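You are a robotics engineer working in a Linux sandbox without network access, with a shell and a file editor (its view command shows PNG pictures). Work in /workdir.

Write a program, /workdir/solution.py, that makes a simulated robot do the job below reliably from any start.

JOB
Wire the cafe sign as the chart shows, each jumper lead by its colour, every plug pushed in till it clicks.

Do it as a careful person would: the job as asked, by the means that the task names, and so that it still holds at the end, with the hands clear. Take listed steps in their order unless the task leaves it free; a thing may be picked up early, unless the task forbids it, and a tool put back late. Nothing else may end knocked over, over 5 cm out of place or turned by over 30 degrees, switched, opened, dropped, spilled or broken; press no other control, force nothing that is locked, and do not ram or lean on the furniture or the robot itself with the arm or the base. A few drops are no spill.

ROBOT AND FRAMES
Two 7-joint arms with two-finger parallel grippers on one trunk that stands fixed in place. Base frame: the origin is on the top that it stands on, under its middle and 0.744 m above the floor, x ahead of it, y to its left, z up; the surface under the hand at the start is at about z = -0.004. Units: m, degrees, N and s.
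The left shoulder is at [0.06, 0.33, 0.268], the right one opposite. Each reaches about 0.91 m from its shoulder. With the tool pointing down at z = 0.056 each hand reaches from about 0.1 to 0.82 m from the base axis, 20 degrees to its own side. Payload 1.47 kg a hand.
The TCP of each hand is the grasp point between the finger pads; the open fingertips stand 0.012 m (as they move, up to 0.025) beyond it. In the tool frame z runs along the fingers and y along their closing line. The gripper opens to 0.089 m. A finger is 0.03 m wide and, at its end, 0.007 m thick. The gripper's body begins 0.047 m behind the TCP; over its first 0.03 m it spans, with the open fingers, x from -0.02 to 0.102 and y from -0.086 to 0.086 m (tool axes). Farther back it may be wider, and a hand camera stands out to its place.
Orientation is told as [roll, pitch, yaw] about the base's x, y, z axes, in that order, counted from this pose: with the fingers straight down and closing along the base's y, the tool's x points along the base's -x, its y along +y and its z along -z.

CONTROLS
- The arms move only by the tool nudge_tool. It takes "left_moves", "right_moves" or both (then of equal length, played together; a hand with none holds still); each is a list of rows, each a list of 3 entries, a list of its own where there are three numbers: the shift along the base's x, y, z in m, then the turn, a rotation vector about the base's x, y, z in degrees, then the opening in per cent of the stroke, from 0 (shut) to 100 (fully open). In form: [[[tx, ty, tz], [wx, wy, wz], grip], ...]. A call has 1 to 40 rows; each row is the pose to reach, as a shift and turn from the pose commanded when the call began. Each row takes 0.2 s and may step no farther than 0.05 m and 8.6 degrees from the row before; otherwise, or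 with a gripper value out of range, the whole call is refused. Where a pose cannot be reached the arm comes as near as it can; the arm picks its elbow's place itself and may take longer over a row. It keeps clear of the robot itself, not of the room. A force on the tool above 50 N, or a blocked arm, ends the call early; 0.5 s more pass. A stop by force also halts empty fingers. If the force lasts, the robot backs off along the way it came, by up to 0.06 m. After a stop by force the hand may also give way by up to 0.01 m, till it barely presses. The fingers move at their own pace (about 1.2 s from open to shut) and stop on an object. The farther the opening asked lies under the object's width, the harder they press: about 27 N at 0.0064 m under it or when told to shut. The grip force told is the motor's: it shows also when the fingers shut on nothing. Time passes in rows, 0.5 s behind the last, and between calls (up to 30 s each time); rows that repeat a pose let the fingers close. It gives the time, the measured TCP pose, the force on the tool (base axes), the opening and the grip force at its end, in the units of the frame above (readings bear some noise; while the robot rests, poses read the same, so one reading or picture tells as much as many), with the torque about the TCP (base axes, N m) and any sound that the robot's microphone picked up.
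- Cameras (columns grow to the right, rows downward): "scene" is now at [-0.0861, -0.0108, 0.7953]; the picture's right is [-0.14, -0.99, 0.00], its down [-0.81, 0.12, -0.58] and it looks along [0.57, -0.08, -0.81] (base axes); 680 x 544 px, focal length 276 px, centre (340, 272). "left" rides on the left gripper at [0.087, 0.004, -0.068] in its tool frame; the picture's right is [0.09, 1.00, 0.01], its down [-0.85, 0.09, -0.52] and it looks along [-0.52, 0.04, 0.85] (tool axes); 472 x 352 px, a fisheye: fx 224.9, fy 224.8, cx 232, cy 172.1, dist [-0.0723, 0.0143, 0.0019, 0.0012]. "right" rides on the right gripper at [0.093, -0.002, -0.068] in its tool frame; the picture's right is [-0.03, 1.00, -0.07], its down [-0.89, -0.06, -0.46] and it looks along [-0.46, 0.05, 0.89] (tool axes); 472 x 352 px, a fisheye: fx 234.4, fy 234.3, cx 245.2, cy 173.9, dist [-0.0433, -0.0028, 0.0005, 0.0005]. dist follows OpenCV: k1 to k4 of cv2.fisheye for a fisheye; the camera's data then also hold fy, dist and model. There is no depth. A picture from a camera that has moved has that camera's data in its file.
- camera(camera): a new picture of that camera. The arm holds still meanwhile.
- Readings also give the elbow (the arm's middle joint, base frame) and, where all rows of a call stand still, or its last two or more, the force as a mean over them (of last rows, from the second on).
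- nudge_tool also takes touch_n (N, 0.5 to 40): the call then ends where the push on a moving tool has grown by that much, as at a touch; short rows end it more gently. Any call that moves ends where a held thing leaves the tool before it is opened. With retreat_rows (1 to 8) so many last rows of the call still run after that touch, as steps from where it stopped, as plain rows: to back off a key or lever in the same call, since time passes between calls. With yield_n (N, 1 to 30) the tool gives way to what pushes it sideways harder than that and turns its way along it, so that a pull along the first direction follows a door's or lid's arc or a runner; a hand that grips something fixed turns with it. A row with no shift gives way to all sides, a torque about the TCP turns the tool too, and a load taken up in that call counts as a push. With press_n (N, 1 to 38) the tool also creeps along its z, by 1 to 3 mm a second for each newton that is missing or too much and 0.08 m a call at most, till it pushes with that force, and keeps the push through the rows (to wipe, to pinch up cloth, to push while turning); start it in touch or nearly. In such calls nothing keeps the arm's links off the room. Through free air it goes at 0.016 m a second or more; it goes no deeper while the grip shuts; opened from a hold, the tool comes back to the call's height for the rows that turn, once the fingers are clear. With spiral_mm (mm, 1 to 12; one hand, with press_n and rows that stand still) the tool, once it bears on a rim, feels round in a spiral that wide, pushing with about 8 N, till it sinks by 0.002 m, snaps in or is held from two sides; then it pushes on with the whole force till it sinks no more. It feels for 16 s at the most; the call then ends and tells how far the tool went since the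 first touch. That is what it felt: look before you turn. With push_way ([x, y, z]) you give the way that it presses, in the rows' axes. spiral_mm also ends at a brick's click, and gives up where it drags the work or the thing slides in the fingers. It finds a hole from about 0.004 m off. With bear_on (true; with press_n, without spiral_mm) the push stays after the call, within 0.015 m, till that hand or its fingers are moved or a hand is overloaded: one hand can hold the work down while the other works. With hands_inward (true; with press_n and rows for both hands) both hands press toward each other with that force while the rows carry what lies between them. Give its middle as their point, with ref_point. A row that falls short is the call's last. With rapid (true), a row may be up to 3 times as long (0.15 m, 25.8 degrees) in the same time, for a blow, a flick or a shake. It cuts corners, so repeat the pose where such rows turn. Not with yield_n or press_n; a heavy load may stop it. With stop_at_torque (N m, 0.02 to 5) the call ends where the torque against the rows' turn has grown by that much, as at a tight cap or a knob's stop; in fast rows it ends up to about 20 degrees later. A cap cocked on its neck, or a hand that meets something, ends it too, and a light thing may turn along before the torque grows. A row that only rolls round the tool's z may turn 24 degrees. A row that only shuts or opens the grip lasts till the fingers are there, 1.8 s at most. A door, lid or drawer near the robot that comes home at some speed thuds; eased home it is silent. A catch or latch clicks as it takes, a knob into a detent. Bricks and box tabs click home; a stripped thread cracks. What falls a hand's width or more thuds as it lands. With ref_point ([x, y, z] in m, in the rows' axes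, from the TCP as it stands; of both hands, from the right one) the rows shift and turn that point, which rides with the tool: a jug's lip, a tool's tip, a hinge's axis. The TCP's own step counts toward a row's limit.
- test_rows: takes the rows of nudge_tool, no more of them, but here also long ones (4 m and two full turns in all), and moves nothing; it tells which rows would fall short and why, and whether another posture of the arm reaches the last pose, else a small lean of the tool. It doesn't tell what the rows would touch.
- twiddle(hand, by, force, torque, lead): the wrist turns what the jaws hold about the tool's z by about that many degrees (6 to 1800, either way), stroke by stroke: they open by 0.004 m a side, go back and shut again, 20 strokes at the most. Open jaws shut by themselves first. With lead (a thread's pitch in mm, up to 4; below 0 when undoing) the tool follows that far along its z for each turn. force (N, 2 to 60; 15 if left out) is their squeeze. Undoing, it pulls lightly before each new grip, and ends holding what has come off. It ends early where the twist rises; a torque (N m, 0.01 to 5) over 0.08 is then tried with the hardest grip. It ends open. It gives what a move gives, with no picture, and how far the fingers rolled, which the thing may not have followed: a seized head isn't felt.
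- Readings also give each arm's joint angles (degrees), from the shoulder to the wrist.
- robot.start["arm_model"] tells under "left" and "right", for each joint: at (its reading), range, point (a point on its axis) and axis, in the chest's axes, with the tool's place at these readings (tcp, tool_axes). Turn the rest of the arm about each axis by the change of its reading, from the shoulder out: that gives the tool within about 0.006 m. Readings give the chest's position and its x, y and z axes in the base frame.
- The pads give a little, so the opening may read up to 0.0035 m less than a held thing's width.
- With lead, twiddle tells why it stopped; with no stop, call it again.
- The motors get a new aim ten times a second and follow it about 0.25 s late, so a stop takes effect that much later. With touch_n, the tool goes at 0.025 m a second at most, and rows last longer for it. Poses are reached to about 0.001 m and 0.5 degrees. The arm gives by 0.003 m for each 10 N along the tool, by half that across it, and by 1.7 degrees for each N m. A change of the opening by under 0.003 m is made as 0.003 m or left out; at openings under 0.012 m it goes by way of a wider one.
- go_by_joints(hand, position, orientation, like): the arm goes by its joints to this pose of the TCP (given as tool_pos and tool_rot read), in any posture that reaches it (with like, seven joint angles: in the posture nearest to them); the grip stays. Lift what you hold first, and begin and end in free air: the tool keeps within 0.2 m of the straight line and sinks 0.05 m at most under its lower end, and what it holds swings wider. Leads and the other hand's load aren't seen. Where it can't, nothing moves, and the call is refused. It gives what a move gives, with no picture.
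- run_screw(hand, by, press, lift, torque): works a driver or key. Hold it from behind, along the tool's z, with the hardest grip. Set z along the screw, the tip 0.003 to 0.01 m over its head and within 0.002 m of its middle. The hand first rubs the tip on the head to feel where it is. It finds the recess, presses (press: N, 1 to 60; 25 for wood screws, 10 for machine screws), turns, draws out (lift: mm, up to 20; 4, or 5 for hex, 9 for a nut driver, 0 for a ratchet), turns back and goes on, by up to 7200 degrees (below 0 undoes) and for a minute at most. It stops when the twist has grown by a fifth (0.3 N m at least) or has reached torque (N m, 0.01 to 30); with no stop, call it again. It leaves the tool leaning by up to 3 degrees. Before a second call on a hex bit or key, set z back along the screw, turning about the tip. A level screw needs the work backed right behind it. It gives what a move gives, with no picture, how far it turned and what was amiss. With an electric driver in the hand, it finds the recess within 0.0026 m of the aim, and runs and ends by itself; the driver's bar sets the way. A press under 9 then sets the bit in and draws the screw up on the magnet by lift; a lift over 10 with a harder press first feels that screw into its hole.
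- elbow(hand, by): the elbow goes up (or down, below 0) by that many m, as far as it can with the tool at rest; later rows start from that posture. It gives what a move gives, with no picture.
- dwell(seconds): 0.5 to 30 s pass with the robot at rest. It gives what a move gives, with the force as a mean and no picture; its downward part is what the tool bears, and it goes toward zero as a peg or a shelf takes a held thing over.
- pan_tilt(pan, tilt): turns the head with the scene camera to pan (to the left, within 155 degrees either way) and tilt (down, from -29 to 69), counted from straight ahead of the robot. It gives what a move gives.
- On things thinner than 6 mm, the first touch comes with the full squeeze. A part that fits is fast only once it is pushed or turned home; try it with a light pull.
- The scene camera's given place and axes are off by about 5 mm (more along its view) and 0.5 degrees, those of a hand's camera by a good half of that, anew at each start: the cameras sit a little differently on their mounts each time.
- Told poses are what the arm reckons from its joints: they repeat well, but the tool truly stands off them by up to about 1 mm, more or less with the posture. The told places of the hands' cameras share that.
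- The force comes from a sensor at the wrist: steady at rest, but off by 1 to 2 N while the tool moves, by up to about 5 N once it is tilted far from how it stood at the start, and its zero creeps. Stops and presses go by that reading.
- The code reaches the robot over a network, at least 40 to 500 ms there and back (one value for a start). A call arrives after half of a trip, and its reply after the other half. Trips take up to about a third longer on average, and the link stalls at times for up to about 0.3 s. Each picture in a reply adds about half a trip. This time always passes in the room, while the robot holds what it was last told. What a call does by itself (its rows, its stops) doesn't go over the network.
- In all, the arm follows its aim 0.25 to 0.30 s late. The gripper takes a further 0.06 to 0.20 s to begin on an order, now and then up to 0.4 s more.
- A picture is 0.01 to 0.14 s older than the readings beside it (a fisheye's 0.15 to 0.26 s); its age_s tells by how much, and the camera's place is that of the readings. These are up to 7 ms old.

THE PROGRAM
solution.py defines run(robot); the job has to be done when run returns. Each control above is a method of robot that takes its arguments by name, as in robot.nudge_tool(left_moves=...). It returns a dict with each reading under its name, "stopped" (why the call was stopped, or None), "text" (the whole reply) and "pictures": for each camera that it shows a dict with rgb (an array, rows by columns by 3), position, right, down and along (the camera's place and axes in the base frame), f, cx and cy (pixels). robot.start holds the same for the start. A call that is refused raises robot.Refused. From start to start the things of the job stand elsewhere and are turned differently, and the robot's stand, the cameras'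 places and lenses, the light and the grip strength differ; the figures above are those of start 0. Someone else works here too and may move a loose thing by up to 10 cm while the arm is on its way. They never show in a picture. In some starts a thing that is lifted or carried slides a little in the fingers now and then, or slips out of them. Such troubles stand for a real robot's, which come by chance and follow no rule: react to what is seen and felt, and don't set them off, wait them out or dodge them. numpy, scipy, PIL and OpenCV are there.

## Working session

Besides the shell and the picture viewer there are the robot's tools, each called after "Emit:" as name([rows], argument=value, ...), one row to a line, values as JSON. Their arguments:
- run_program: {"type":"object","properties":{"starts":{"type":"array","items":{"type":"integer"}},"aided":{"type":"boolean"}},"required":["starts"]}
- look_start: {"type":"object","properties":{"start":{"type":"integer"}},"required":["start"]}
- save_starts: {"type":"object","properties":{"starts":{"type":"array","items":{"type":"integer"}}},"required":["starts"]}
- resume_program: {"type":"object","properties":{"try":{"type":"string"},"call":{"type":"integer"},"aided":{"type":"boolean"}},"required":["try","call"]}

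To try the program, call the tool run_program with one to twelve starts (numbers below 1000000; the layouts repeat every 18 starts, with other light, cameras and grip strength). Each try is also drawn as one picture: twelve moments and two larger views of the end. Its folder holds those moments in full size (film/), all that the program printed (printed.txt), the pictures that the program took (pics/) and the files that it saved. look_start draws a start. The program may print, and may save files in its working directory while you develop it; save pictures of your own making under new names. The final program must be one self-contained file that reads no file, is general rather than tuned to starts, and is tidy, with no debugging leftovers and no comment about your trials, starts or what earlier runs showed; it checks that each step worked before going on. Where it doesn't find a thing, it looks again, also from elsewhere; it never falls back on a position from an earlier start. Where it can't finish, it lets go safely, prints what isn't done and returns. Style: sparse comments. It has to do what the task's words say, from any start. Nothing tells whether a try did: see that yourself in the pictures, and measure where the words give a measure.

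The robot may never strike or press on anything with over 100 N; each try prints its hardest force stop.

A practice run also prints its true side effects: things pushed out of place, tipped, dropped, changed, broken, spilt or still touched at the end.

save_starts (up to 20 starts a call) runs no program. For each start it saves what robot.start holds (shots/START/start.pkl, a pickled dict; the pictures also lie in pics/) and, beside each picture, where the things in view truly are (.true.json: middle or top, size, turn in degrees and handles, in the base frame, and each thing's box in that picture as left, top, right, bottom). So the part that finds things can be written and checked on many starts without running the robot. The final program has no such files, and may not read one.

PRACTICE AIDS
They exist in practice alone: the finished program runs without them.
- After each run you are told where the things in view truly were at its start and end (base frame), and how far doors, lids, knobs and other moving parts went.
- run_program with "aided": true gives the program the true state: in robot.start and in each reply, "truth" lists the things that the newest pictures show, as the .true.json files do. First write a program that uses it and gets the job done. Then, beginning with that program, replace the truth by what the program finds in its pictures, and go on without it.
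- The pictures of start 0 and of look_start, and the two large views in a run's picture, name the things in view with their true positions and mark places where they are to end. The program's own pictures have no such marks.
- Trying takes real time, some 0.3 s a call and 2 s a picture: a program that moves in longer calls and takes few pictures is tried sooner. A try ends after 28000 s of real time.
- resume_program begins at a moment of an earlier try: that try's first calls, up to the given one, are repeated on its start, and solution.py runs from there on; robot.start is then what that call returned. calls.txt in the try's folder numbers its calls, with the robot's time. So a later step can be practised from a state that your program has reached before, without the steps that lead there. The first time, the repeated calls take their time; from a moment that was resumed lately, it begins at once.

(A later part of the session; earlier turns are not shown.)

```bash
cd /workdir && cat src/g_hold.py; wc -c src/h_job.py; head -c 20000 src/h_job.py
```

```text
# ---------------------------------------------------------------- holding and plugging

class Hold:
    """A plug's seat between the fingertips: its middle and its axis in the tool's frame."""

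    def __init__(self, centre, axis):
        self.centre, self.axis = np.array(centre, float), unit(axis)
        self.upright, self.failed = -np.arctan2(axis[0], axis[2]), False

    @classmethod
    def of(cls, plug, pose):
        return cls((plug.centre - pose[0]) @ pose[1], plug.axis @ pose[1])

    def around(self, plug, azimuth, off=0.0):
        """The tool's pose that gives this hold of the plug, shifted by off."""
        axes = tool_axes(azimuth, self.upright)
        normal = np.cross(axes @ self.axis, plug.axis)
        axes = turn(unit(normal) * np.arctan2(norm(normal), plug.axis @ axes @ self.axis)) @ axes
        return plug.centre + off - axes @ self.centre, axes

    def pose(self, centre, azimuth, tilt=None):
        """The tool's pose with the plug at this place: pin down, unless the tool's tilt is given."""
        if tilt is None:
            return self.around(Plug(centre, -UP), azimuth)
        return centre - tool_axes(azimuth, tilt) @ self.centre, tool_axes(azimuth, tilt)

    def plug(self, pose):
        return Plug(pose[0] + pose[1] @ self.centre, pose[1] @ self.axis)

    def tip(self, pose):
        return pose[0] + pose[1] @ (self.centre + PIN_TIP * self.axis)

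    def is_fit(self):
        """Whether the fingers have enough of the plug, and they and the camera stay off the sign when it is home."""
        corner = FINGER_CORNER - self.centre
        return (not self.failed and 0.45 < -self.upright < 0.8 and corner @ self.axis < 0.0105
                and corner[0] > 0 and corner[2] > -0.005 * self.axis[2])


# The tilts that a plug which sticks in its socket is rocked to, and how hard it is pushed at each.
ROCKING = [(0, 20), (0.07, 20), (-0.07, 20), (0, 30), (0.06, 30), (0.13, 30), (-0.09, 30), (-0.03, 38), (0.05, 38)]
ENTERED = 0.0022
FINGER_CORNER = np.array([0.015, 0, 0.025])
ACROSS = Hold((0, 0, 0.0225), (1, 0, 0))
ALONG = Hold((0.0074, 0, 0.0224), (0.616, 0, 0.788))
CORNER = Hold(FINGER_CORNER, ALONG.axis)


class Funnel:
    """Where a socket's funnel-shaped mouth probably is, given the places at which the pin stuck."""

    def __init__(self, hole, lean):
        steps = np.arange(-30, 31) * 0.0003
        self.places = lattice(hole, heading(lean), heading(lean + np.pi / 2), steps, steps)
        self.levels = hole[2] + PRINT_LEVEL + steps
        spread = 1 + (steps[:, None] / 0.003) ** 2 + (steps / 0.0018) ** 2
        self.odds = spread[..., None] ** -2.5 * (1 + (steps / 0.0016) ** 2) ** -2

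    def stuck_at(self, tip):
        off = norm((self.places - tip)[..., :2])[..., None]
        due = self.levels - 0.8 * np.maximum(0.003 - off, 0)
        self.odds *= (np.exp(-0.5 * ((tip[2] - due) / 0.0003) ** 2) + 0.002) * np.interp(off, (0.0005, 0.0028), (0.05, 1))

    def aim(self):
        chance = ndimage.gaussian_filter(self.odds.sum(-1), 2)
        x, y, _ = self.places[np.unravel_index(chance.argmax(), chance.shape)]
        return np.array([x, y, self.levels[self.odds.sum((0, 1)).argmax()]])


def push_down(rig, hand, hold, level):
    """Pushes a plug down, giving way sideways, till it clicks or sticks; then takes the load off.

    Gives where the pin's tip got to, and whether that is inside a hole in a top at about this level."""
    rest, (start, axes) = rig.force(hand), rig.pose(hand)
    asked, drift = (level - 0.003 - hold.tip((start, axes))[2]) * UP, np.zeros(3)
    rig.shift(hand, asked, 0.001, rest=2)
    stage, touch = 0, -np.inf
    for _ in range(80):
        force, (place, axes) = rig.force(hand) - rest, rig.pose(hand)
        tip = hold.tip((place, axes))
        if force[2] > 2.5:
            touch = max(touch, tip[2])
        depth = max(level - tip[2], 2 * (touch - tip[2]))
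        grounded = (place + axes @ FINGER_CORNER)[2] < level - 0.001
        if rig.clicked or grounded or (force[2] > 14 and depth < ENTERED):
            break
        aside, rock = force * (1, 1, 0), np.eye(3)
        if force[2] < ROCKING[stage][1]:
            drift += 0.00004 * aside
            step = 0.00025 * aside + (norm(aside) < 3) * (drift - 0.0018 * UP)
        elif stage < (2 if depth < 2 * ENTERED else len(ROCKING) - 1):
            stage += 1
            rock = turn((ROCKING[stage][0] - ROCKING[stage - 1][0]) * axes[:, 1])
            step = tip + rock @ (place - tip) - place
        else:
            break
        goal, asked = (place + step, rock @ axes), asked + step
        if rig.nudge({hand: between([(place, axes), goal], swing=0.03) + [goal] * 2})["stopped"]:
            return tip, True
    say('push', 's' if rig.clicked else 'N', 'stage', stage, 'force', force)
    rig.shift(hand, rig.pose(hand)[0] - start - asked, 0.004, rest=2)
    return tip, depth > ENTERED
33301 src/h_job.py


# ---------------------------------------------------------------- the job

OPEN, WIDE_OPEN = 0.027, 0.04
TRAY_FLOOR = 0.005
HOME_HEIGHT, CHECK_HEIGHT, WAIT_HEIGHT, HANG_HEIGHT = 0.012, 0.085, 0.13, 0.15
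# Place along the sign, distance, azimuth and tilt of each line of sight.
SURVEY = [(-0.07, 0.27, 180, -15), (0.12, 0.27, 180, -15), (0, 0.3, -90, 25), (0, 0.2, 0, 5), (0.02, 0.27, 90, -35),
          (0.05, 0.24, 45, -20), (0.05, 0.3, -30, 15), (0.05, 0.22, 135, 0)]
SPOTS = [(hand, y) for y in (0.1, 0.33, 0.47) for hand in HANDS]
LEANS = np.radians(range(-180, 180, 15))


def reach_for(plug, azimuth, holder):
    """The way to a plug that hangs from a holder; where the hand's back would meet the cable, it leans aside."""
    aside = heading(azimuth + np.pi / 2)
    slant = plug.axis @ aside
    if plug.axis @ heading(azimuth) > 0 and abs(slant) < 0.25:
        side = np.sign(slant + 1.5 * (holder - plug.centre) @ aside)
        plug = Plug(plug.centre, plug.axis + (0.25 * side - slant) * aside)
    return [ALONG.around(plug, azimuth, 0.03 * heading(azimuth) + 0.025 * UP), ALONG.around(plug, azimuth)]


class Course:
    """One hand's poses with a lead.

    The giver picks the lead up by one plug, and the other hand catches the plug that hangs below.
    They swap heights, the giver lets go and catches its own plug likewise, and both plug in."""

    def __init__(self, place, sign, name, mate, lean, offer=None):
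        self.place, self.name, self.hole, self.lean = place, name, sign.socket(name), lean
        self.giver, self.tried = offer is not None, []
        away = unit(self.hole - sign.socket(mate))
        self.rise = [self.pose(ALONG, 0.03, 0.09, -0.4, 0.04 * away), self.pose(ALONG, 0.06, 0.197, 0)]
        self.ready, self.swap = self.pose(ALONG, 0.1, 0.06), self.rise
        if self.giver:
            self.ready = ACROSS.pose(place + 0.06 * heading(lean + offer) + 0.205 * UP, lean + offer, -0.75)
            self.swap = [self.pose(ACROSS, 0.06, 0.11, -0.75, 0.05 * away), self.pose(ACROSS, 0.03, 0.015, -0.8)]
        self.stand_off = self.pose(ALONG, 0.07, 0.045)
        self.lookouts = [self.pose(ALONG, 0.04, 0.04, shift=aside * heading(lean + np.pi / 2)) for aside in (0.1, -0.1)]
        self.abreast = self.pose(ALONG, 0.02, 0.02, shift=0.055 * away)

    def pose(self, hold, out, up, tilt=None, shift=0.0):
        return hold.pose(self.place + out * heading(self.lean) + up * UP + shift, self.lean, tilt)

    def spun(self, pose, angle):
        """A pose turned about the hanging lead's plumb line."""
        return self.place + turn(angle * UP) @ (pose[0] - self.place), turn(angle * UP) @ pose[1]

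    def above(self, hold, height, out=0.02):
        return hold.pose(self.hole + out * heading(self.lean) + height * UP, self.lean)

    def outward(self, hold):
        return [self.above(hold, height, 0.05) for height in (0.075, 0.16)]

    def way(self):
        """All the poses, in step with those of the other hand's course."""
        catch = [self.stand_off, self.lookouts[0], self.stand_off, self.lookouts[1], self.stand_off, self.pose(ALONG, 0, 0)]
        if self.giver:
            passing = [self.ready] * len(catch) + self.swap + catch
        else:
            passing = catch + self.swap + self.swap[-1:] * len(catch)
        inward = [self.above(ALONG, WAIT_HEIGHT), self.above(ALONG, HOME_HEIGHT, 0)]
        return [self.ready, *passing, self.abreast, *inward, *self.outward(ALONG)]


class Job:
    def __init__(self, robot):
        self.rig = Rig(robot)
        self.sign = self.chart = self.face = self.colour = None
        self.signs, self.views, self.holds, self.courses = {}, {}, {}, {}
        self.wiring, self.plugged, self.misses = [], [], []

    def refurnish(self):
        wired = [ends for _, *ends in self.wiring if all(name in self.plugged for name in ends)]
        self.rig.furnish(self.sign, self.chart, wired)

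    # ------------------------------------------------------------ looking

    def overlook(self):
        """Finds the sign and the chart roughly with the head's camera."""
        rig = self.rig
        for head in (None, None, (0, 55), (20, 50), (-20, 50)):
            if head:
                rig.call("pan_tilt", pan=head[0], tilt=head[1])
            scene = rig.look("scene")
            (self.sign, match), (self.chart, outline) = find_sign(scene), find_chart(scene)
            say('overlook', match, outline)
            self.refurnish()
            if not rig.park(*HANDS) and match > 0.45 and outline > 0.5:
                return
        raise Trouble("the sign or its chart can't be found")

    def calibrate(self, hand):
        """Finds the sockets and the error of this hand's camera from several sides; gives the views."""
        rig, side, sightings = self.rig, SIDE[hand], []
        rig.grip(hand, OPEN)
        for across, distance, azimuth, tilt in SURVEY:
            azimuth = np.degrees(self.sign.yaw) + side * azimuth
            view = rig.look_at(hand, self.sign.place((0.02, side * across, 0)), distance, azimuth, tilt)
            holes = view and spot_holes(view, self.sign)
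            if holes:
                sightings.append((view, holes))
            if len(sightings) == 5:
                break
        if len(sightings) < 3:
            raise Trouble("the sockets can't be made out")
        self.sign, rig.mount[hand], sag = fit_sign(self.sign, sightings)
        say('sign', hand, self.sign.origin, self.sign.yaw, self.sign.scale, rig.mount[hand], sag, [len(h) for _, h in sightings])
        self.signs[hand] = self.sign
        if sag > 0.004 or norm(self.signs["left"].origin - self.sign.origin) > 0.005:
            raise Trouble("the views of the sign don't agree")
        self.refurnish()
        views = [view.remount(rig.mount[hand]) for view, _ in sightings]
        rig.cast[hand] *= colour_cast(views, self.sign)
        return views

    def survey(self):
        self.overlook()
        views = []
        for hand in HANDS:
            views += self.calibrate(hand)
            for spot in SPOTS[2:]:
                if spot[0] == hand:
                    self.look_down(spot, 90)
        self.face = Face(views, self.sign)
        for distance, hand in itertools.product((0.28, 0.24, 0.32), HANDS[::-1]):
            view = self.rig.look_at(hand, self.chart.place(0, 0.18), distance, np.degrees(self.chart.yaw), -49, 10)
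            if view:
                self.wiring, self.chart = read_chart(view, self.chart, self.rig.table)
                say(self.wiring, self.chart.origin)
            if self.wiring:
                return self.refurnish()
        raise Trouble("the chart can't be read")

    def follow_sign(self, views):
        """Whether the sign has been moved; if so, its new place is noted."""
        signs = self.signs
        for step, reach, angles in ((3, 132, np.arange(-30, 31, 1.5)), (1, 6, np.arange(-2, 2.1, 0.25))):
            shift, angle, match = self.face.locate([(views[hand], signs[hand]) for hand in views], step, reach, angles)
            signs = {hand: sign.moved(shift, angle) for hand, sign in signs.items()}
        way = norm(signs["right"].origin - self.sign.origin) + 0.1 * abs(signs["right"].yaw - self.sign.yaw)
        say('follow', match, way)
        if match < 0.45 or way < 0.0025:
            return False
        self.signs, self.sign = signs, signs["right"]
        for course in self.courses.values():
            course.hole = self.sign.socket(course.name)
        self.refurnish()
        return True

    def sighting(self, camera, view, dodge):
        """A view of the other hand's lead; a white one dodges for a second picture, which sets it off from the white print."""
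        rig, hand, sighting = self.rig, OTHER[camera], Sighting(view, self.colour)
        place, axes = rig.pose(hand)
        away = {hand: [(place + dodge, axes)] * 2}
        if self.colour == "white" and rig.can_glide(away):
            rig.glide(away, 0.01)
            sighting.against(rig.look(camera))
            say('dodge')
            rig.glide({hand: [(place, axes)] * 2}, 0.01)
        return sighting

    def ground(self, points):
        u, v, _ = np.moveaxis(self.sign.local(points), -1, 0)
        height = self.rig.table + TRAY_FLOOR
        for name, (_, top) in BLOCKS.items():
            height = np.where(within(name, u, v), self.sign.place(top)[2], height)
        return height

    def lying(self, view, place, reach, screens=()):
        sightings = (Sighting(each, self.colour) for each in (view, self.face.bare(self.sign)))
        plugs = find_lying(*sightings, place, reach, self.ground, screens)
        say('lying', self.colour, reach, [(p.centre.round(4).tolist(), round(float(p.score), 2)) for p in plugs[:4]])
        return [plug for plug in plugs if plug.score > 0.55]

    def missed(self, plug):
        return sum(norm(plug.centre - place) < 0.012 for place in self.misses)

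    def look_down(self, spot, azimuth):
        hand, y = spot
        place = np.array([0.44, SIDE[hand] * y, self.rig.table])
        view = self.rig.look_at(hand, place, 0.33, SIDE[hand] * azimuth, 0)
        tool, axes = self.rig.pose(hand)
        screens = [(tool - 0.025 * axes[:, 2], axes, np.array([0.016, 0.03, 0.05])),
                   (tool - 0.075 * axes[:, 2], axes, np.array([0.035, 0.075, 0.04]))]
        screens += [(centre, frame, half + 0.009 * (y > 0.2)) for centre, frame, half in self.sign.boxes()]
        screens += [(centre, frame, half + 0.012) for centre, frame, half in self.chart.boxes()]
        self.views[spot] = view and (view, place, 0.27, screens)

    def plugs_at(self, spot):
        plugs = self.lying(*self.views[spot]) if self.views.get(spot) else []
        return [plug for plug in plugs if self.missed(plug) < 3][:3]

    def search(self):
        """The lead's plugs, each with its footholds; it is looked for first where it was last seen."""
        found = []
        spots = sorted(SPOTS, key=lambda spot: -sum(plug.score - 0.5 for plug in self.plugs_at(spot)[:2]))
        for looks, (azimuth, spot) in enumerate(itertools.product((90, 0, 150), spots)):
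            self.look_down(spot, azimuth)
            found += [(plug, footholds(self.views[spot][0], plug)) for plug in self.plugs_at(spot)
                      if all(norm(plug.centre - known.centre) > 0.015 for known, _ in found)]
            best = max((plug.score for plug, _ in found), default=0)
            found = [(plug, places) for plug, places in found if plug.score > min(0.85 * best, 0.68)]
            if found and (best > 0.65 and len(found) + looks > 1 or looks >= len(spots) - 1):
                return sorted(found, key=lambda item: -item[0].score)[:2]
        self.misses.clear()
        raise Trouble("the lead can't be found")

    # ------------------------------------------------------------ planning

    def lean_costs(self, hand, hold, name, mate):
        """How awkward each lean at a socket is for the arm, and how near it brings the hand to the leads."""
        arm, hole, costs = self.rig.arms[hand], self.sign.socket(name), []
        for lean in LEANS:
            place, axes = hold.pose(hole + HOME_HEIGHT * UP, lean)
            gap = [(box_distance(place + arm.hand_balls @ axes.T, arch) - arm.hand_radii).min() for arch in self.rig.arches]
            strain = min((cost for cost, _ in self.rig.entries(hand, [(place, axes)])), default=np.inf)
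            costs.append(strain + 4 * shortfall(min(gap, default=1), 0.06)
                         + 8 * shortfall(abs(wrap(lean - bearing(self.sign.socket(mate) - hole))), 2.4))
        return np.array(costs)

    def plan(self, giver, ends, berths=BERTHS):
        """The easiest pair of courses for a lead, and the postures to begin them in."""
        rig, options = self.rig, []
        rig.berth = berths[0]

        @functools.cache
        def trial(hand, place, names, lean, offer):
            course, ways = Course(np.array(place), self.sign, *names, lean, offer), []
            for cost, q in rig.entries(hand, course.way()):
                if len(ways) < 4 and all(norm(q - other) > 0.45 for _, other, _ in ways):
                    ways.append((cost, q, rig.arms[hand].follow(q[None], between(course.way(), parts=3))[:, 0]))
            return course, ways

        for names in ((ends, ends[::-1]), (ends[::-1], ends)):
            costs = [zip(self.lean_costs(hand, ALONG, *own), LEANS) for hand, own in zip(HANDS, names)]
            options += [(a + b, names, (left, right)) for (a, left), (b, right) in itertools.product(*costs)]
        middle = (self.sign.socket(ends[0]) + self.sign.socket(ends[1])) / 2
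        best = (np.inf, None)
        for cost, names, leans in sorted(options):
            if cost >= best[0] - 1:
                break
            for x, offer in itertools.product((0.44, 0.49), (0, 0.5, -0.5)):
                place = (x, 0.4 * middle[1], middle[2] + HANG_HEIGHT)
                offers = [offer if hand == giver else None for hand in HANDS]
                courses, ways = zip(*map(trial, HANDS, (place, place), names, leans, offers))
                for strains, postures, trails in (zip(*pair) for pair in itertools.product(*ways)):
                    total = cost + sum(strains) / 2 + 0.3 * abs(offer)
                    gap = rig.apart("left", *trails).min() if total < best[0] else 0
                    total += 3 * shortfall(gap, 0.05)
                    if gap > 0.015 and total < best[0]:
                        best = (total, dict(zip(HANDS, courses)), dict(zip(HANDS, postures)))
                        note = (names[0], np.degrees(leans), total, np.array(strains), gap, x)
        if best[1] is None and berths[1:]:
            return self.plan(giver, ends, berths[1:])
        if best[1] is None:
            raise Trouble("no way to the sockets")
        say('plan', *note, rig.berth)
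        return best[1:]

    # ------------------------------------------------------------ handling

    def pick_up(self):
        """Lifts the lead by one of its plugs; gives the hand that has it."""
        rig = self.rig
        found = self.search()
        top = np.mean([plug.centre - 0.1 * plug.axis for plug, _ in found], 0) * (1, 1, 0) + (rig.table + 0.34) * UP
        options = []
        for (plug, places), hand in itertools.product(found, HANDS):
            azimuth = bearing(plug.axis)
            way = [ACROSS.pose(plug.centre + above * UP, azimuth, 0) for above in (0.16, 0, 0.08)] + [ACROSS.pose(top, azimuth, -0.2)]
            doubt = 20 * places[0][0] + 10 * self.missed(plug) + 20 * max(0.7 - plug.score, 0)
            options += [(cost + doubt, hand, plug, places, way, posture) for cost, posture in rig.entries(hand, way)[:1]]
        if not options:
            self.misses += [plug.centre for plug, _ in found] * 3
            raise Trouble("no way to the plug")
        _, hand, plug, places, way, posture = min(options, key=lambda option: option[0])
        say('pick', self.colour, hand, plug.centre, np.degrees(bearing(plug.axis)), [round(float(o[0]), 2) for o in options], [round(float(c[0][0]), 2) for _, c in found])
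        self.misses.append(plug.centre)
        rig.park(OTHER[hand])
        rig.travel(hand, posture)
        rig.glide({hand: [ACROSS.pose(plug.centre + 0.05 * UP, bearing(plug.axis), 0)] * 2})
        plugs = self.lying(rig.look(hand), plug.centre, 0.02)
        if not plugs:
            raise Trouble("the plug isn't there")
        self.straddle(hand, plugs[0], places)
        if not self.shut(hand, ACROSS):
            raise Trouble("the fingers missed the plug")
        if rig.state[hand + "_opening"] > 0.0148 and self.missed(plug) < 3:
            rig.grip(hand, OPEN)
            raise Trouble("the fingers have caught more than the plug")
        self.misses.clear()
        rig.glide({hand: way[2:]})
        return hand

    def straddle(self, hand, plug, places):
        """Sets the fingertips down at the first of these footholds where nothing stops them, and slides them round the plug."""
        rig, azimuth = self.rig, bearing(plug.axis)
        for _, ahead, aside in places:
            place = plug.centre + turn(azimuth * UP) @ (ahead, aside, 0)
            above, level, below = (ACROSS.pose(place + up * UP, azimuth, 0) for up in (0.016, 0, -0.011))
            rig.glide({hand: [above] * 2})
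            rig.nudge({hand: between([above, below], 0.0015)}, touch_n=4)
            height = (rig.pose(hand)[0] - level[0])[2]
            say('touch', height, np.array([ahead, aside]))
            if height < 0.003:
                rig.shift(hand, 0.0025 * UP)
                return rig.shift(hand, (np.clip(ahead, -0.008, 0) - ahead) * heading(azimuth), 0.002, touch_n=3)
            rig.glide({hand: [above]})
        raise Trouble("no room for the fingers beside the plug")

    def shut(self, hand, hold):
        self.holds[hand] = hold
        self.rig.grip(hand, 0)
        return self.has_plug(hand)

    def has_plug(self, hand):
        return 0.009 < self.rig.state[hand + "_opening"] < 0.021

    def seated(self):
        """The hands whose ends of the lead are plugged in."""
        return [hand for hand, course in self.courses.items() if course.name in self.plugged]

    def approach(self, hand, plug, twirled, twirls):
        """By how much more to twirl the hanging lead, and the azimuth from which to take its plug then."""
        course, holder = self.courses[hand], self.rig.pose(OTHER[hand])

        def cost(option):
            twirl, aside = option
            side = course.lean + aside - twirl
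            # A pin that points toward the hand brings the hand's back against the cable.
            return (max(plug.axis @ heading(side), 0) + 0.08 * abs(aside) + 0.12 * abs(twirl) ** 0.5
                    + sum(shortfall(abs(side - twirled - tried), 1.2) for tried in course.tried))

        options = sorted(itertools.product(twirls, (0, 0.35, -0.35, 0.7, -0.7)), key=cost)
        for pinch, (twirl, aside) in itertools.product((False, True), options):
            upper, lower = course.spun(holder, twirl), Plug(*course.spun((plug.centre, plug.axis), twirl))
            way = [course.stand_off, *(course.lookouts if twirl else ()), course.stand_off,
                   *reach_for(lower, course.lean + aside, upper[0])]
            if self.rig.can_glide({hand: way, OTHER[hand]: [upper] * len(way)}, pinch):
                return twirl, course.lean + aside
        raise Trouble("no room to reach the hanging plug")

    def catch(self, hand):
        """Takes the plug that hangs from the other hand."""
        rig, other, course = self.rig, OTHER[hand], self.courses[hand]
        holder, twirled, twirl = rig.pose(other), 0, 0
        for _ in range(6):
            rig.grip(hand, WIDE_OPEN)
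            if not self.has_plug(other):
                raise Trouble("the lead has slipped out")
            sightings = []
            for lookout, seconds in zip(course.lookouts, (4, 0.5)):
                rig.glide({hand: [course.stand_off, lookout]})
                rig.call("dwell", seconds=seconds)
                sightings.append(self.sighting(hand, rig.look(hand), 0.06 * UP))
            plug = find_hanging(sightings, course.place)
            say('hang', self.colour, 2, course.place, plug.centre, plug.axis, plug.score)
            rig.glide({hand: [course.stand_off]})
            seen = plug.score > 0.35
            twirls = ([0] if seen else []) + ([] if seen and twirl else [0.5, -0.5, 0.9, -0.9])
            twirl, azimuth = self.approach(hand, plug if seen else Plug(course.place, -UP), twirled, twirls)
            say('approach', twirl, azimuth - course.lean, plug.axis @ heading(azimuth - twirl))
            if twirl or not seen:
                twirled += twirl
                rig.glide({other: [course.spun(holder, twirled)]}, 0.01)
                continue
            rig.glide({hand: reach_for(plug, azimuth, rig.pose(other)[0])[:1] * 3})
            plug = find_hanging(
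```

```bash
cd /workdir && tail -c +20001 src/h_job.py
```

```text
sightings + [Sighting(rig.look(hand), self.colour, plug)], plug.centre)
            say('hang', self.colour, 3, course.place, plug.centre, plug.axis, plug.score)
            course.tried.append(azimuth - twirled)
            way = {hand: reach_for(plug, azimuth, rig.pose(other)[0])[1:] * 2}
            if plug.score < 0.3 or not rig.can_glide(way, pinch=True):
                continue
            for _ in range(2):
                rig.glide(way, 0.01)
            hold = Hold.of(plug, rig.pose(hand))
            if self.shut(hand, Hold(hold.centre * (1, 0, 1), hold.axis * (1, 0, 1))):
                return rig.glide({hand: [course.pose(ALONG, 0, 0.01)], other: [holder]}, 0.02)
        raise Trouble("the hanging plug can't be caught")

    def side_view(self, hand):
        """A pose from which the other hand's camera sees this hand's plug from the side."""
        rig, other = self.rig, OTHER[hand]
        arm, (_, axes) = rig.arms[other], rig.pose(other)
        plug, across = self.holds[hand].plug(rig.pose(hand)), rig.pose(hand)[1][:, 1]
        options = []
        for radius, angle in itertools.product((0.075, 0.1, 0.125), LEANS):
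            place = plug.centre + radius * heading(angle) + (WAIT_HEIGHT - CHECK_HEIGHT) * UP - axes @ ALONG.centre
            ray = (plug.centre - place) @ axes - arm.eye
            if unit(ray) @ arm.sight[:, 2] > 0.74 and unit(ray) @ unit(ALONG.centre - arm.eye) < 0.92:
                options.append((abs(unit(ray) @ axes.T @ across) * ramp(norm(ray), 0.08, 0.13) / (norm(ray) + 0.1), place))
        for worth, place in sorted(options, key=lambda option: -option[0]):
            if worth > 1.3 and rig.can_glide({other: [(place, axes)]}):
                return place, axes
        return None

    def check(self, hand):
        """Looks whether the sign has moved, and how the plug sits in the fingers."""
        rig, other, course = self.rig, OTHER[hand], self.courses[hand]
        both = self.has_plug(other)
        for _ in range(3):
            waiting = {other: [self.courses[other].above(self.holds[other], WAIT_HEIGHT)]} if both else {}
            rig.glide({hand: [course.above(self.holds[hand], CHECK_HEIGHT)], **waiting}, 0.02)
            beside = both and self.side_view(hand)
            rig.glide({other: [beside] * 3} if beside else {})
            views = {camera: rig.look(camera) for camera in (other, hand)}
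            moved = self.follow_sign(views)
            pose = rig.pose(hand)
            due = self.holds[hand].plug(pose)
            sightings = [Sighting(views[hand], self.colour, due)]
            if beside:
                views[other].eye += self.signs[hand].origin - self.signs[other].origin
                sightings.append(self.sighting(other, views[other], 0.04 * heading(course.lean)))
                sightings[1].past_fingers(pose, rig.state[hand + "_opening"])
            rig.glide(waiting)
            if not moved:
                break
        plug = find_held(sightings, due, pose[1][:, 1])
        say('held', self.colour, hand, plug.centre, plug.axis, due.centre, due.axis, plug.score)
        if plug.score > 0.1:
            self.holds[hand] = Hold.of(plug, pose)
        elif beside and len(course.tried) < 3:
            self.holds[hand].failed = True
        if not (self.has_plug(hand) and self.holds[hand].is_fit()):
            raise Trouble("the plug sits badly in the fingers")

    def aim(self, hand, hold, target):
        """Brings the pin's tip to the target, and gives where it is."""
        for _ in range(4):
            self.rig.glide({hand: [hold.pose(target + PIN_TIP * UP, self.courses[hand].lean)] * 3}, 0.012)
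            tip = hold.tip(self.rig.pose(hand))
            if norm((tip - target)[:2]) < 0.0005:
                break
        return tip

    def push_in(self, hand, pecks):
        """Feels for the socket's mouth and pushes the plug in; tells whether the socket has it."""
        rig, hold, course = self.rig, self.holds[hand], self.courses[hand]
        hole = self.signs[hand].socket(course.name)
        funnel, swerve, jams = Funnel(hole, course.lean), np.zeros(3), 0
        rig.glide({hand: [course.above(hold, 0.04, 0)]}, 0.02)
        rig.clicked = False
        for _ in range(pecks):
            target = funnel.aim()
            above = self.aim(hand, hold, target - swerve + 0.0025 * UP)
            tip, entered = push_down(rig, hand, hold, target[2])
            say('peck', course.name, rig.clicked, (1000 * (target - hole)).round(1), (1000 * (above - hole)).round(1), (1000 * (tip - hole)).round(1))
            if rig.clicked:
                return True
            deepest = rig.pose(hand)
            if rig.shift(hand, max(above[2] - tip[2], 0.004) * UP, 0.0007, rest=2, touch_n=8)["stopped"]:
                return self.push_on(hand, deepest)
            funnel.stuck_at(tip)
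            swerve, jams = (swerve + (tip - above) * (1, 1, 0)) / 2, jams + entered
            if jams > 1:
                break
        return False

    def push_on(self, hand, pose):
        """Takes a fresh grip of a plug that is fast in its socket without a click, and pushes again."""
        rig, hold = self.rig, self.holds[hand]
        for _ in range(3):
            rig.glide({hand: [pose] * 3})
            rig.grip(hand, OPEN)
            rig.glide({hand: [ALONG.pose(hold.plug(pose).centre + 0.001 * UP, self.courses[hand].lean)] * 3})
            rig.grip(hand, 0)
            push_down(rig, hand, ALONG, ALONG.tip(rig.pose(hand))[2] + 0.006)
            hold, pose = ALONG, rig.pose(hand)
            if rig.clicked:
                return True
        print(f"Not sure: the {self.colour} plug holds in {self.courses[hand].name} but didn't click.")
        return True

    def plug_in(self, hand):
        rig, other = self.rig, OTHER[hand]
        for pecks in (4, 8, 14):
            self.check(hand)
            if self.has_plug(other):
                rig.glide({other: [self.courses[other].above(self.holds[other], CHECK_HEIGHT)]})
            if self.push_in(hand, pecks):
                self.plugged.append(self.courses[hand].name)
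                rig.grip(hand, OPEN)
                rig.glide({hand: self.courses[hand].outward(self.holds[hand])})
                self.refurnish()
                return
        self.holds[hand].failed = True
        raise Trouble("the plug doesn't click in")

    def hang(self, hand):
        """Lets the lead hang from this hand, with the other one at its lower end."""
        rig, other = self.rig, OTHER[hand]
        upper, lower = self.courses[hand], self.courses[other]
        if max(rig.pose(h)[0][2] for h in HANDS) < upper.place[2] + 0.06:
            rig.glide({h: [course.above(ALONG, HANG_HEIGHT), course.abreast] for h, course in self.courses.items()}, 0.02)
        ways = {hand: [upper.swap[0], upper.ready] if self.holds[hand] is ACROSS else upper.rise, other: lower.swap}
        if not self.has_plug(other):
            ways[other] = [lower.pose(ALONG, 0.1, 0.06), lower.stand_off]
        elif self.holds[other] is not ACROSS:
            ways[other] = [lower.abreast, lower.pose(ALONG, 0.01, 0.005)]
        if rig.pose(hand)[0][2] > ways[hand][0][0][2]:
            ways[hand] = ways[hand][-1:] * 2
        if upper.giver and not rig.can_glide(ways):
            raise Trouble("no room to hang the lead")
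        rig.glide(ways, 0.02)

    def lay_down(self, hand):
        """Sets down what this hand holds, straight below it, and draws the hand back."""
        rig = self.rig
        if self.has_plug(hand) and not self.has_plug(OTHER[hand]):
            tip = self.holds[hand].tip(rig.pose(hand))
            rig.shift(hand, (self.ground(tip) + 0.008 - tip[2]) * UP, 0.015, touch_n=3)
        rig.grip(hand, OPEN)
        place, axes = rig.pose(hand)
        for length in (0.12, 0.08, 0.04):
            way = {hand: [(place + length * unit(UP - axes[:, 2]), axes)]}
            if rig.can_glide(way):
                return rig.glide(way)

    def carry_aside(self, hand):
        """Trails the lead that hangs from this hand out beside the sign."""
        rig, options = self.rig, []
        for azimuth in LEANS[::3]:
            way = [ACROSS.pose(self.sign.place((ahead, SIDE[hand] * 0.35, up)), azimuth, -0.2)
                   for ahead, up in ((-0.07, 0.3), (-0.07, 0.17), (0.08, 0))]
            options += [(cost, way, posture) for cost, posture in rig.entries(hand, way)[:1]]
        if options:
            _, way, posture = min(options, key=lambda option: option[0])
            rig.shift(hand, max(way[0][0][2] - rig.pose(hand)[0][2], 0) * UP)
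            rig.park(OTHER[hand])
            rig.travel(hand, posture, 0.33, 1.0)
            rig.glide({hand: way}, 0.02)

    def let_go(self):
        rig, loose, self.courses = self.rig, not self.seated(), {}
        for hand in sorted(HANDS, key=lambda hand: (self.has_plug(hand), rig.pose(hand)[0][2])):
            if loose and self.has_plug(hand) and not self.has_plug(OTHER[hand]):
                self.attempt(self.carry_aside, hand)
            if rig.opening[hand] != OPEN or rig.pose(hand)[0][2] < rig.table + 0.15:
                self.lay_down(hand)

    def pull_out(self, hand):
        """Takes this hand's plug out of its socket again, while the other hand holds the sign down."""
        rig, other, courses = self.rig, OTHER[hand], self.courses
        self.lay_down(other)
        rig.grip(hand, OPEN)
        rig.glide({h: course.outward(ALONG)[-1:] * 3 for h, course in courses.items()})
        self.follow_sign({h: rig.look(h) for h in HANDS})
        hole, outward = self.signs[hand].socket(courses[hand].name), courses[hand].outward(ALONG)
        rig.glide({hand: outward[::-1] + [ALONG.pose(hole + HOME_HEIGHT * UP, courses[hand].lean)] * 2}, 0.012)
        rig.grip(other, 0)
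        spots = [hole + radius * heading(angle) for radius in (0.035, 0.05, 0.07, 0.09, 0.12) for angle in LEANS]
        spots = [spot for spot in spots if self.ground(spot + 0.008 * np.array([heading(a) for a in LEANS])).min() > hole[2] - 0.005]
        ways = ([CORNER.pose(spot + up * UP, courses[other].lean) for up in (0.1, 0.004)] for spot in spots)
        way = next((way for way in ways if rig.can_glide({other: way})), None)
        if not way:
            raise Trouble("no room to hold the sign down")
        rig.glide({other: way}, 0.015)
        rig.nudge({other: way[-1:] * 12}, press_n=25, push_way=[0, 0, -1], bear_on=True)
        if self.shut(hand, Hold(ALONG.centre, ALONG.axis)):
            rig.shift(hand, 0.028 * UP, 0.001, rest=2)
        if self.has_plug(hand) and norm(rig.force(hand)) < 12:
            self.plugged.remove(courses[hand].name)
        else:
            rig.grip(hand, OPEN)
        rig.shift(other, 0.025 * UP, 0.005)
        rig.glide({other: [way[0], courses[other].outward(ALONG)[-1]]}, 0.015)
        rig.glide({hand: outward}, 0.015)

    # ------------------------------------------------------------ the whole

    def advance(self, ends):
        """Takes the next step with a lead, from however it is now held, plugged in or lying."""
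        rig, seated = self.rig, self.seated()
        holders = [hand for hand in HANDS if self.has_plug(hand)]
        ready = [hand for hand in holders if self.holds[hand].is_fit()]
        if len(ready + seated) == 2:
            if not seated:
                self.check(ready[0])
            self.plug_in(ready[-1])
        elif seated:
            self.pull_out(seated[0])
        elif holders and self.courses:
            hand = (ready or holders)[0]
            self.hang(hand)
            self.catch(OTHER[hand])
            if ready:
                rig.glide({h: [course.abreast] for h, course in self.courses.items()}, 0.02)
        else:
            self.let_go()
            giver = self.pick_up()
            courses, postures = self.plan(giver, ends)
            rig.travel(giver, postures[giver], 0.4, 1.0)
            rig.travel(OTHER[giver], postures[OTHER[giver]])
            self.courses = courses
            self.catch(OTHER[giver])

    def attempt(self, step, *arguments):
        """Whether a step worked."""
        try:
            step(*arguments)
            return True
        except (Trouble, self.rig.robot.Refused) as trouble:
            say('trouble', trouble)
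            print(f"{self.colour or 'survey'}: {trouble}")
            self.rig.call("dwell", seconds=1)
            return False

    def wire(self, colour, *ends):
        say('colour', colour)
        self.colour, self.misses, mishaps = colour, [], 0
        while mishaps < 15 and not set(ends) <= set(self.plugged):
            if not self.attempt(self.advance, ends):
                mishaps += 1
                if mishaps % 5 == 0 and not self.seated():
                    self.attempt(self.let_go)
        self.attempt(self.let_go)

    def work(self):
        if not any(self.attempt(self.survey) for _ in range(3)):
            print("Not done: no lead is plugged in.")
        for lead in self.wiring:
            self.wire(*lead)
        self.attempt(self.rig.park, *HANDS)
        for colour, *ends in self.wiring:
            for name in set(ends) - set(self.plugged):
                print(f"Not done: the {colour} lead isn't in {name}.")


def run(robot):
    Job(robot).work()
```

```bash
cd /workdir && cp -r src old/src_c7 && cat dev/hooks.py && cat tmp/ed.py && cat dev/brief.sh && grep -vE "^\s*(say\(|note =)" src/*.py | awk -F: '{s=$0; sub(/^[^:]*:/,"",s); if (length(s)>125) print $1, length(s)}' | sort | uniq -c | head -50; python3 -m pyflakes --version; python3 -m pycodestyle --version
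```

```text
import pickle as _pickle, time as _time, traceback as _tb
class _Spy:
    colour = None
    def __init__(s, robot):
        s._r = robot; s.start = robot.start; s.Refused = robot.Refused; s.n = 0; s.log = []; s.truth = {}
        s.out = open('trace.txt', 'w')
        s._note('start', {}, robot.start)
    def _note(s, name, kw, r):
        s.log.append((s.n, name, kw, {k: v for k, v in r.items() if k not in ('pictures', 'text')}))
        if r.get('truth'):
            for c in COLOURS:
                t = [x for x in r['truth'] if x['name'].startswith(c)]
                if len(t) == 3: s.truth[c] = t
        known = ('left_', 'right_', 'chest', 'head', 'pictures', 'text', 'truth', 'arm_model')
        odd = {k: v for k, v in r.items() if not k.startswith(known) and k not in ('t', 'taken') and 'allow a turn' not in k and v is not None}
        h = kw.get('hand') or kw.get('camera') or ('left' if 'left_moves' in kw else 'right' if 'right_moves' in kw else None)
        line = f"{s.n} t={r.get('t')} {name} {h} " + str({k: v for k, v in kw.items() if k in ('touch_n', 'press_n', 'spiral_mm')} or '')
        if h in HANDS and h+'_tool_pos' in r:
            line += f" {r[h+'_tool_pos']} {r[h+'_tool_rot']} F{r[h+'_contact_force']} op {r[h+'_opening']} g{r[h+'_grasp_force']}"
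            if name == 'go_by_joints': line += f" q{np.round(r[h+'_joint angles']).astype(int).tolist()} dq {np.abs(np.array(r[h+'_joint angles'])-kw['like']).max():.1f}"
        if s.colour in s.truth and name != 'camera': line += ' | ' + ' '.join(f"{x['centre']}y{x['yaw']:.0f}t{x['tilt']}" for x in s.truth[s.colour] if 'plug' in x['name'])
        s.out.write(line + (f' {odd}' if odd else '') + '\n'); s.out.flush()
    def say(s, *a):
        if a[0] == 'colour': s.colour = a[1]
        s.out.write('# ' + ' '.join(str(np.round(x, 4).tolist()) if isinstance(x, (np.ndarray, float, np.floating)) else str(x) for x in a) + '\n'); s.out.flush()
    def __getattr__(s, name):
        def f(**kw):
            try: r = getattr(s._r, name)(**kw)
            except s._r.Refused as e:
                s.n += 1; s.log.append((s.n, name, kw, str(e))); s.say(s.n, 'REFUSED', name, e); raise
            s.n += 1; s._note(name, kw, r); return r
        return f
SPY = None
def say(*a): SPY.say(*a)
_run = run
def run(robot):
    global SPY
    SPY = _Spy(robot); t = _time.process_time()
    try: _run(SPY)
    except Exception: say(_tb.format_exc()); print(_tb.format_exc()[-70:])
    finally:
        say('cpu', _time.process_time() - t); _pickle.dump(SPY.log, open('log.pkl', 'wb'))
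def sub(f,a,b,n=1):
    s=open(f).read(); assert s.count(a)>=1,(f,a); open(f,'w').write(s.replace(a,b,n))
def swap(f,start,end,new):
    s=open(f).read(); i=s.index(start); j=s.index(end,i+1) if end else len(s); open(f,'w').write(s[:i]+new+s[j:])
#!/bin/bash
# only what is out of the ordinary
python3 dev/rep.py "$@" | python3 -c "
import sys,re
for l in sys.stdin:
    def big(v,t): return max(abs(float(x)) for x in v.split())>t
    l=re.sub(r' hover\[([^]]*)\]T(\d+)',lambda m:m[0] if big(m[1],4.5) else '',l)
    l=re.sub(r' HANG\[([^]]*)\]T(\d+) t(\d+) s(\S+)',lambda m:m[0] if big(m[1],3) or abs(int(m[2])-int(m[3]))>5 else ' H'+m[2],l)
    l=re.sub(r' held(.)\[([^]]*)\]T(\d+)t(\d+)s(\S+)',lambda m:m[0] if big(m[2],3) or int(m[3])>8 or int(m[4])>8 else ' '+m[1]+m[3],l)
    l=re.sub(r'\{s0 (\d+)N\[[^]]*\]\}',r'(\1)',l)
    l=re.sub(r' hover ?\?','',l); l=re.sub(r' HANG\? t(\d+) s0\.(\d+)',r' H\1/\2',l); l=re.sub(r' held(.)\?t(\d+)s(\S+)',r' \1\2/\3',l); l=l.replace('# trouble ','')
    print(l.rstrip()[:${W:-700}])
"
      2 src/b_sign.py 127
      1 src/d_plug.py 127
      1 src/d_plug.py 129
      2 src/d_plug.py 136
      1 src/d_plug.py 143
      1 src/f_rig.py 127
      1 src/f_rig.py 128
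      1 src/h_job.py 127
      1 src/h_job.py 128
      1 src/h_job.py 133
      1 src/h_job.py 134
python3.13: No module named pyflakes
python3.13: No module named pycodestyle
```

```bash
cd /workdir && grep -nvE "^\s*(say\(|note =)" src/*.py | awk '{s=$0; sub(/^[^:]*:[0-9]*:/,"",s); if (length(s)>120) print length(s), $0}'
```

```text
127 src/b_sign.py:149:        """A logarithmic picture of the plane of the sign's top with a pixel for each millimetre, and what of it is in view."""
122 src/b_sign.py:160:        """How far the sign has shifted and turned, in its own frame, from where it is due in each view; and the match."""
127 src/b_sign.py:178:            matches.append(overlap(total, pattern) / np.sqrt((overlap(squares, tops) + 5) * (overlap(seen, pattern ** 2) + 5)))
121 src/c_chart.py:91:        ink = -view.sample(lattice(box, up, across, np.arange(26, -27, -1) / 2000, np.arange(-120, 121) / 2000)).mean(-1)
136 src/d_plug.py:42:            rgb *= 130 / np.maximum(np.median(view.sample(np.linspace(-0.008, 0.008, 9)[:, None, None] * due.axis + due.centre), 0), 25)
129 src/d_plug.py:71:            self.layers[width] = np.float32(np.dstack([level.mean(-1), chroma.real, chroma.imag, blur(self.tint, 0.45 * width)]))
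127 src/d_plug.py:82:            parts += [(side * flanks[:, 2] + t * axis, side * across, lengths[:, 2], 1) for t in np.linspace(-0.008, 0.008, 5)]
136 src/d_plug.py:83:            parts += [(t * axis + side * r * across, side * across, weight * lengths[:, 2], dyed) for t, r, weight, dyed in ROUND_PARTS]
121 src/d_plug.py:89:        return centres[:, None] + np.stack(points, 1), np.stack(normals, 1), np.stack(weights, 1), np.array(dyed), across
121 src/d_plug.py:147:    return [plug for k, plug in enumerate(plugs) if all(norm(plug.centre - other.centre) > 0.012 for other in plugs[:k])]
143 src/d_plug.py:153:    axes = unit([slant * heading(angle) - UP for slant, gap in ((0, 360), (0.27, 60), (0.65, 45)) for angle in np.radians(range(0, 360, gap))])
123 src/d_plug.py:193:        off = np.hstack([(centres - due.centre) @ frame.T, frames[:, 2] @ frame[:2].T]) / (0.0015, 0.005, 0.006, 0.05, 0.1)
121 src/d_plug.py:196:    places = lattice(due.centre, frame[1], frame[2], np.arange(-13, 14) * 0.002, np.arange(-7, 8) * 0.002).reshape(-1, 3)
123 src/d_plug.py:197:    frames = np.array([turn((0, 0, roll)) @ turn((pitch, 0, 0)) @ frame for roll in (0, 0.78) for pitch in (-0.3, 0, 0.3)])
121 src/e_arm.py:157:            chain = np.broadcast_arrays(ahead, UP, flip * unit(np.cross(UP, a3)), a3, a4, a5, a6, axes[:, 2], axes[:, 0])
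121 src/f_rig.py:13:        n = parts or int(np.ceil(max(max(norm(shift) / stride, norm(twist) / swing, 1) for _, shift, _, twist in moves)))
121 src/f_rig.py:54:        """Notes what the arms have to keep clear of: the work, the head's mast, the wall behind and the table's ends."""
122 src/f_rig.py:63:            self.arches.append(((a + b) / 2, turn(bearing(b - a) * UP), np.array([norm(b - a) / 2 + 0.006, 0.006, 0.11])))
121 src/f_rig.py:90:                for boxes, margin in ((self.tall, self.berth), (self.low + self.arches, np.where(link < 6, 0.03, 0.003)))
123 src/f_rig.py:92:        for near, far, margin in ((link <= 1, link >= 4, 0.015), (link == 2, link >= 5, 0.015), (link == 3, link == 6, 0)):
128 src/f_rig.py:152:        places = [place + (height + up) * UP for place in np.linspace(*arm.pose(ends)[0] * (1, 1, 0), 3) for up in (0.05, 0.14)]
127 src/f_rig.py:159:        nodes = np.vstack([ends, vias[(self.leeway(hand, vias, self.joints(OTHER[hand])) > 0.015) & (arm.spare(vias) > 0.06)]])
122 src/f_rig.py:219:        ways = [way for line in lines for way in self.entries(hand, [self.arms[hand].viewpoint(target, distance, *line)])]
122 src/g_hold.py:64:        self.odds *= (np.exp(-0.5 * ((tip[2] - due) / 0.0003) ** 2) + 0.002) * np.interp(off, (0.0005, 0.0028), (0.05, 1))
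124 src/h_job.py:59:        catch = [self.stand_off, self.lookouts[0], self.stand_off, self.lookouts[1], self.stand_off, self.pose(ALONG, 0, 0)]
127 src/h_job.py:154:        """A view of the other hand's lead; a white one dodges for a second picture, which sets it off from the white print."""
124 src/h_job.py:218:            gap = [(box_distance(place + arm.hand_balls @ axes.T, arch) - arm.hand_radii).min() for arch in self.rig.arches]
134 src/h_job.py:273:            way = [ACROSS.pose(plug.centre + above * UP, azimuth, 0) for above in (0.16, 0, 0.08)] + [ACROSS.pose(top, azimuth, -0.2)]
121 src/h_job.py:275:            options += [(cost + doubt, hand, plug, places, way, posture) for cost, posture in rig.entries(hand, way)[:1]]
128 src/h_job.py:299:        """Sets the fingertips down at the first of these footholds where nothing stops them, and slides them round the plug."""
123 src/h_job.py:394:                options.append((abs(unit(ray) @ axes.T @ across) * ramp(norm(ray), 0.08, 0.13) / (norm(ray) + 0.1), place))
122 src/h_job.py:497:            rig.glide({h: [course.above(ALONG, HANG_HEIGHT), course.abreast] for h, course in self.courses.items()}, 0.02)
133 src/h_job.py:555:        spots = [spot for spot in spots if self.ground(spot + 0.008 * np.array([heading(a) for a in LEANS])).min() > hole[2] - 0.005]
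```

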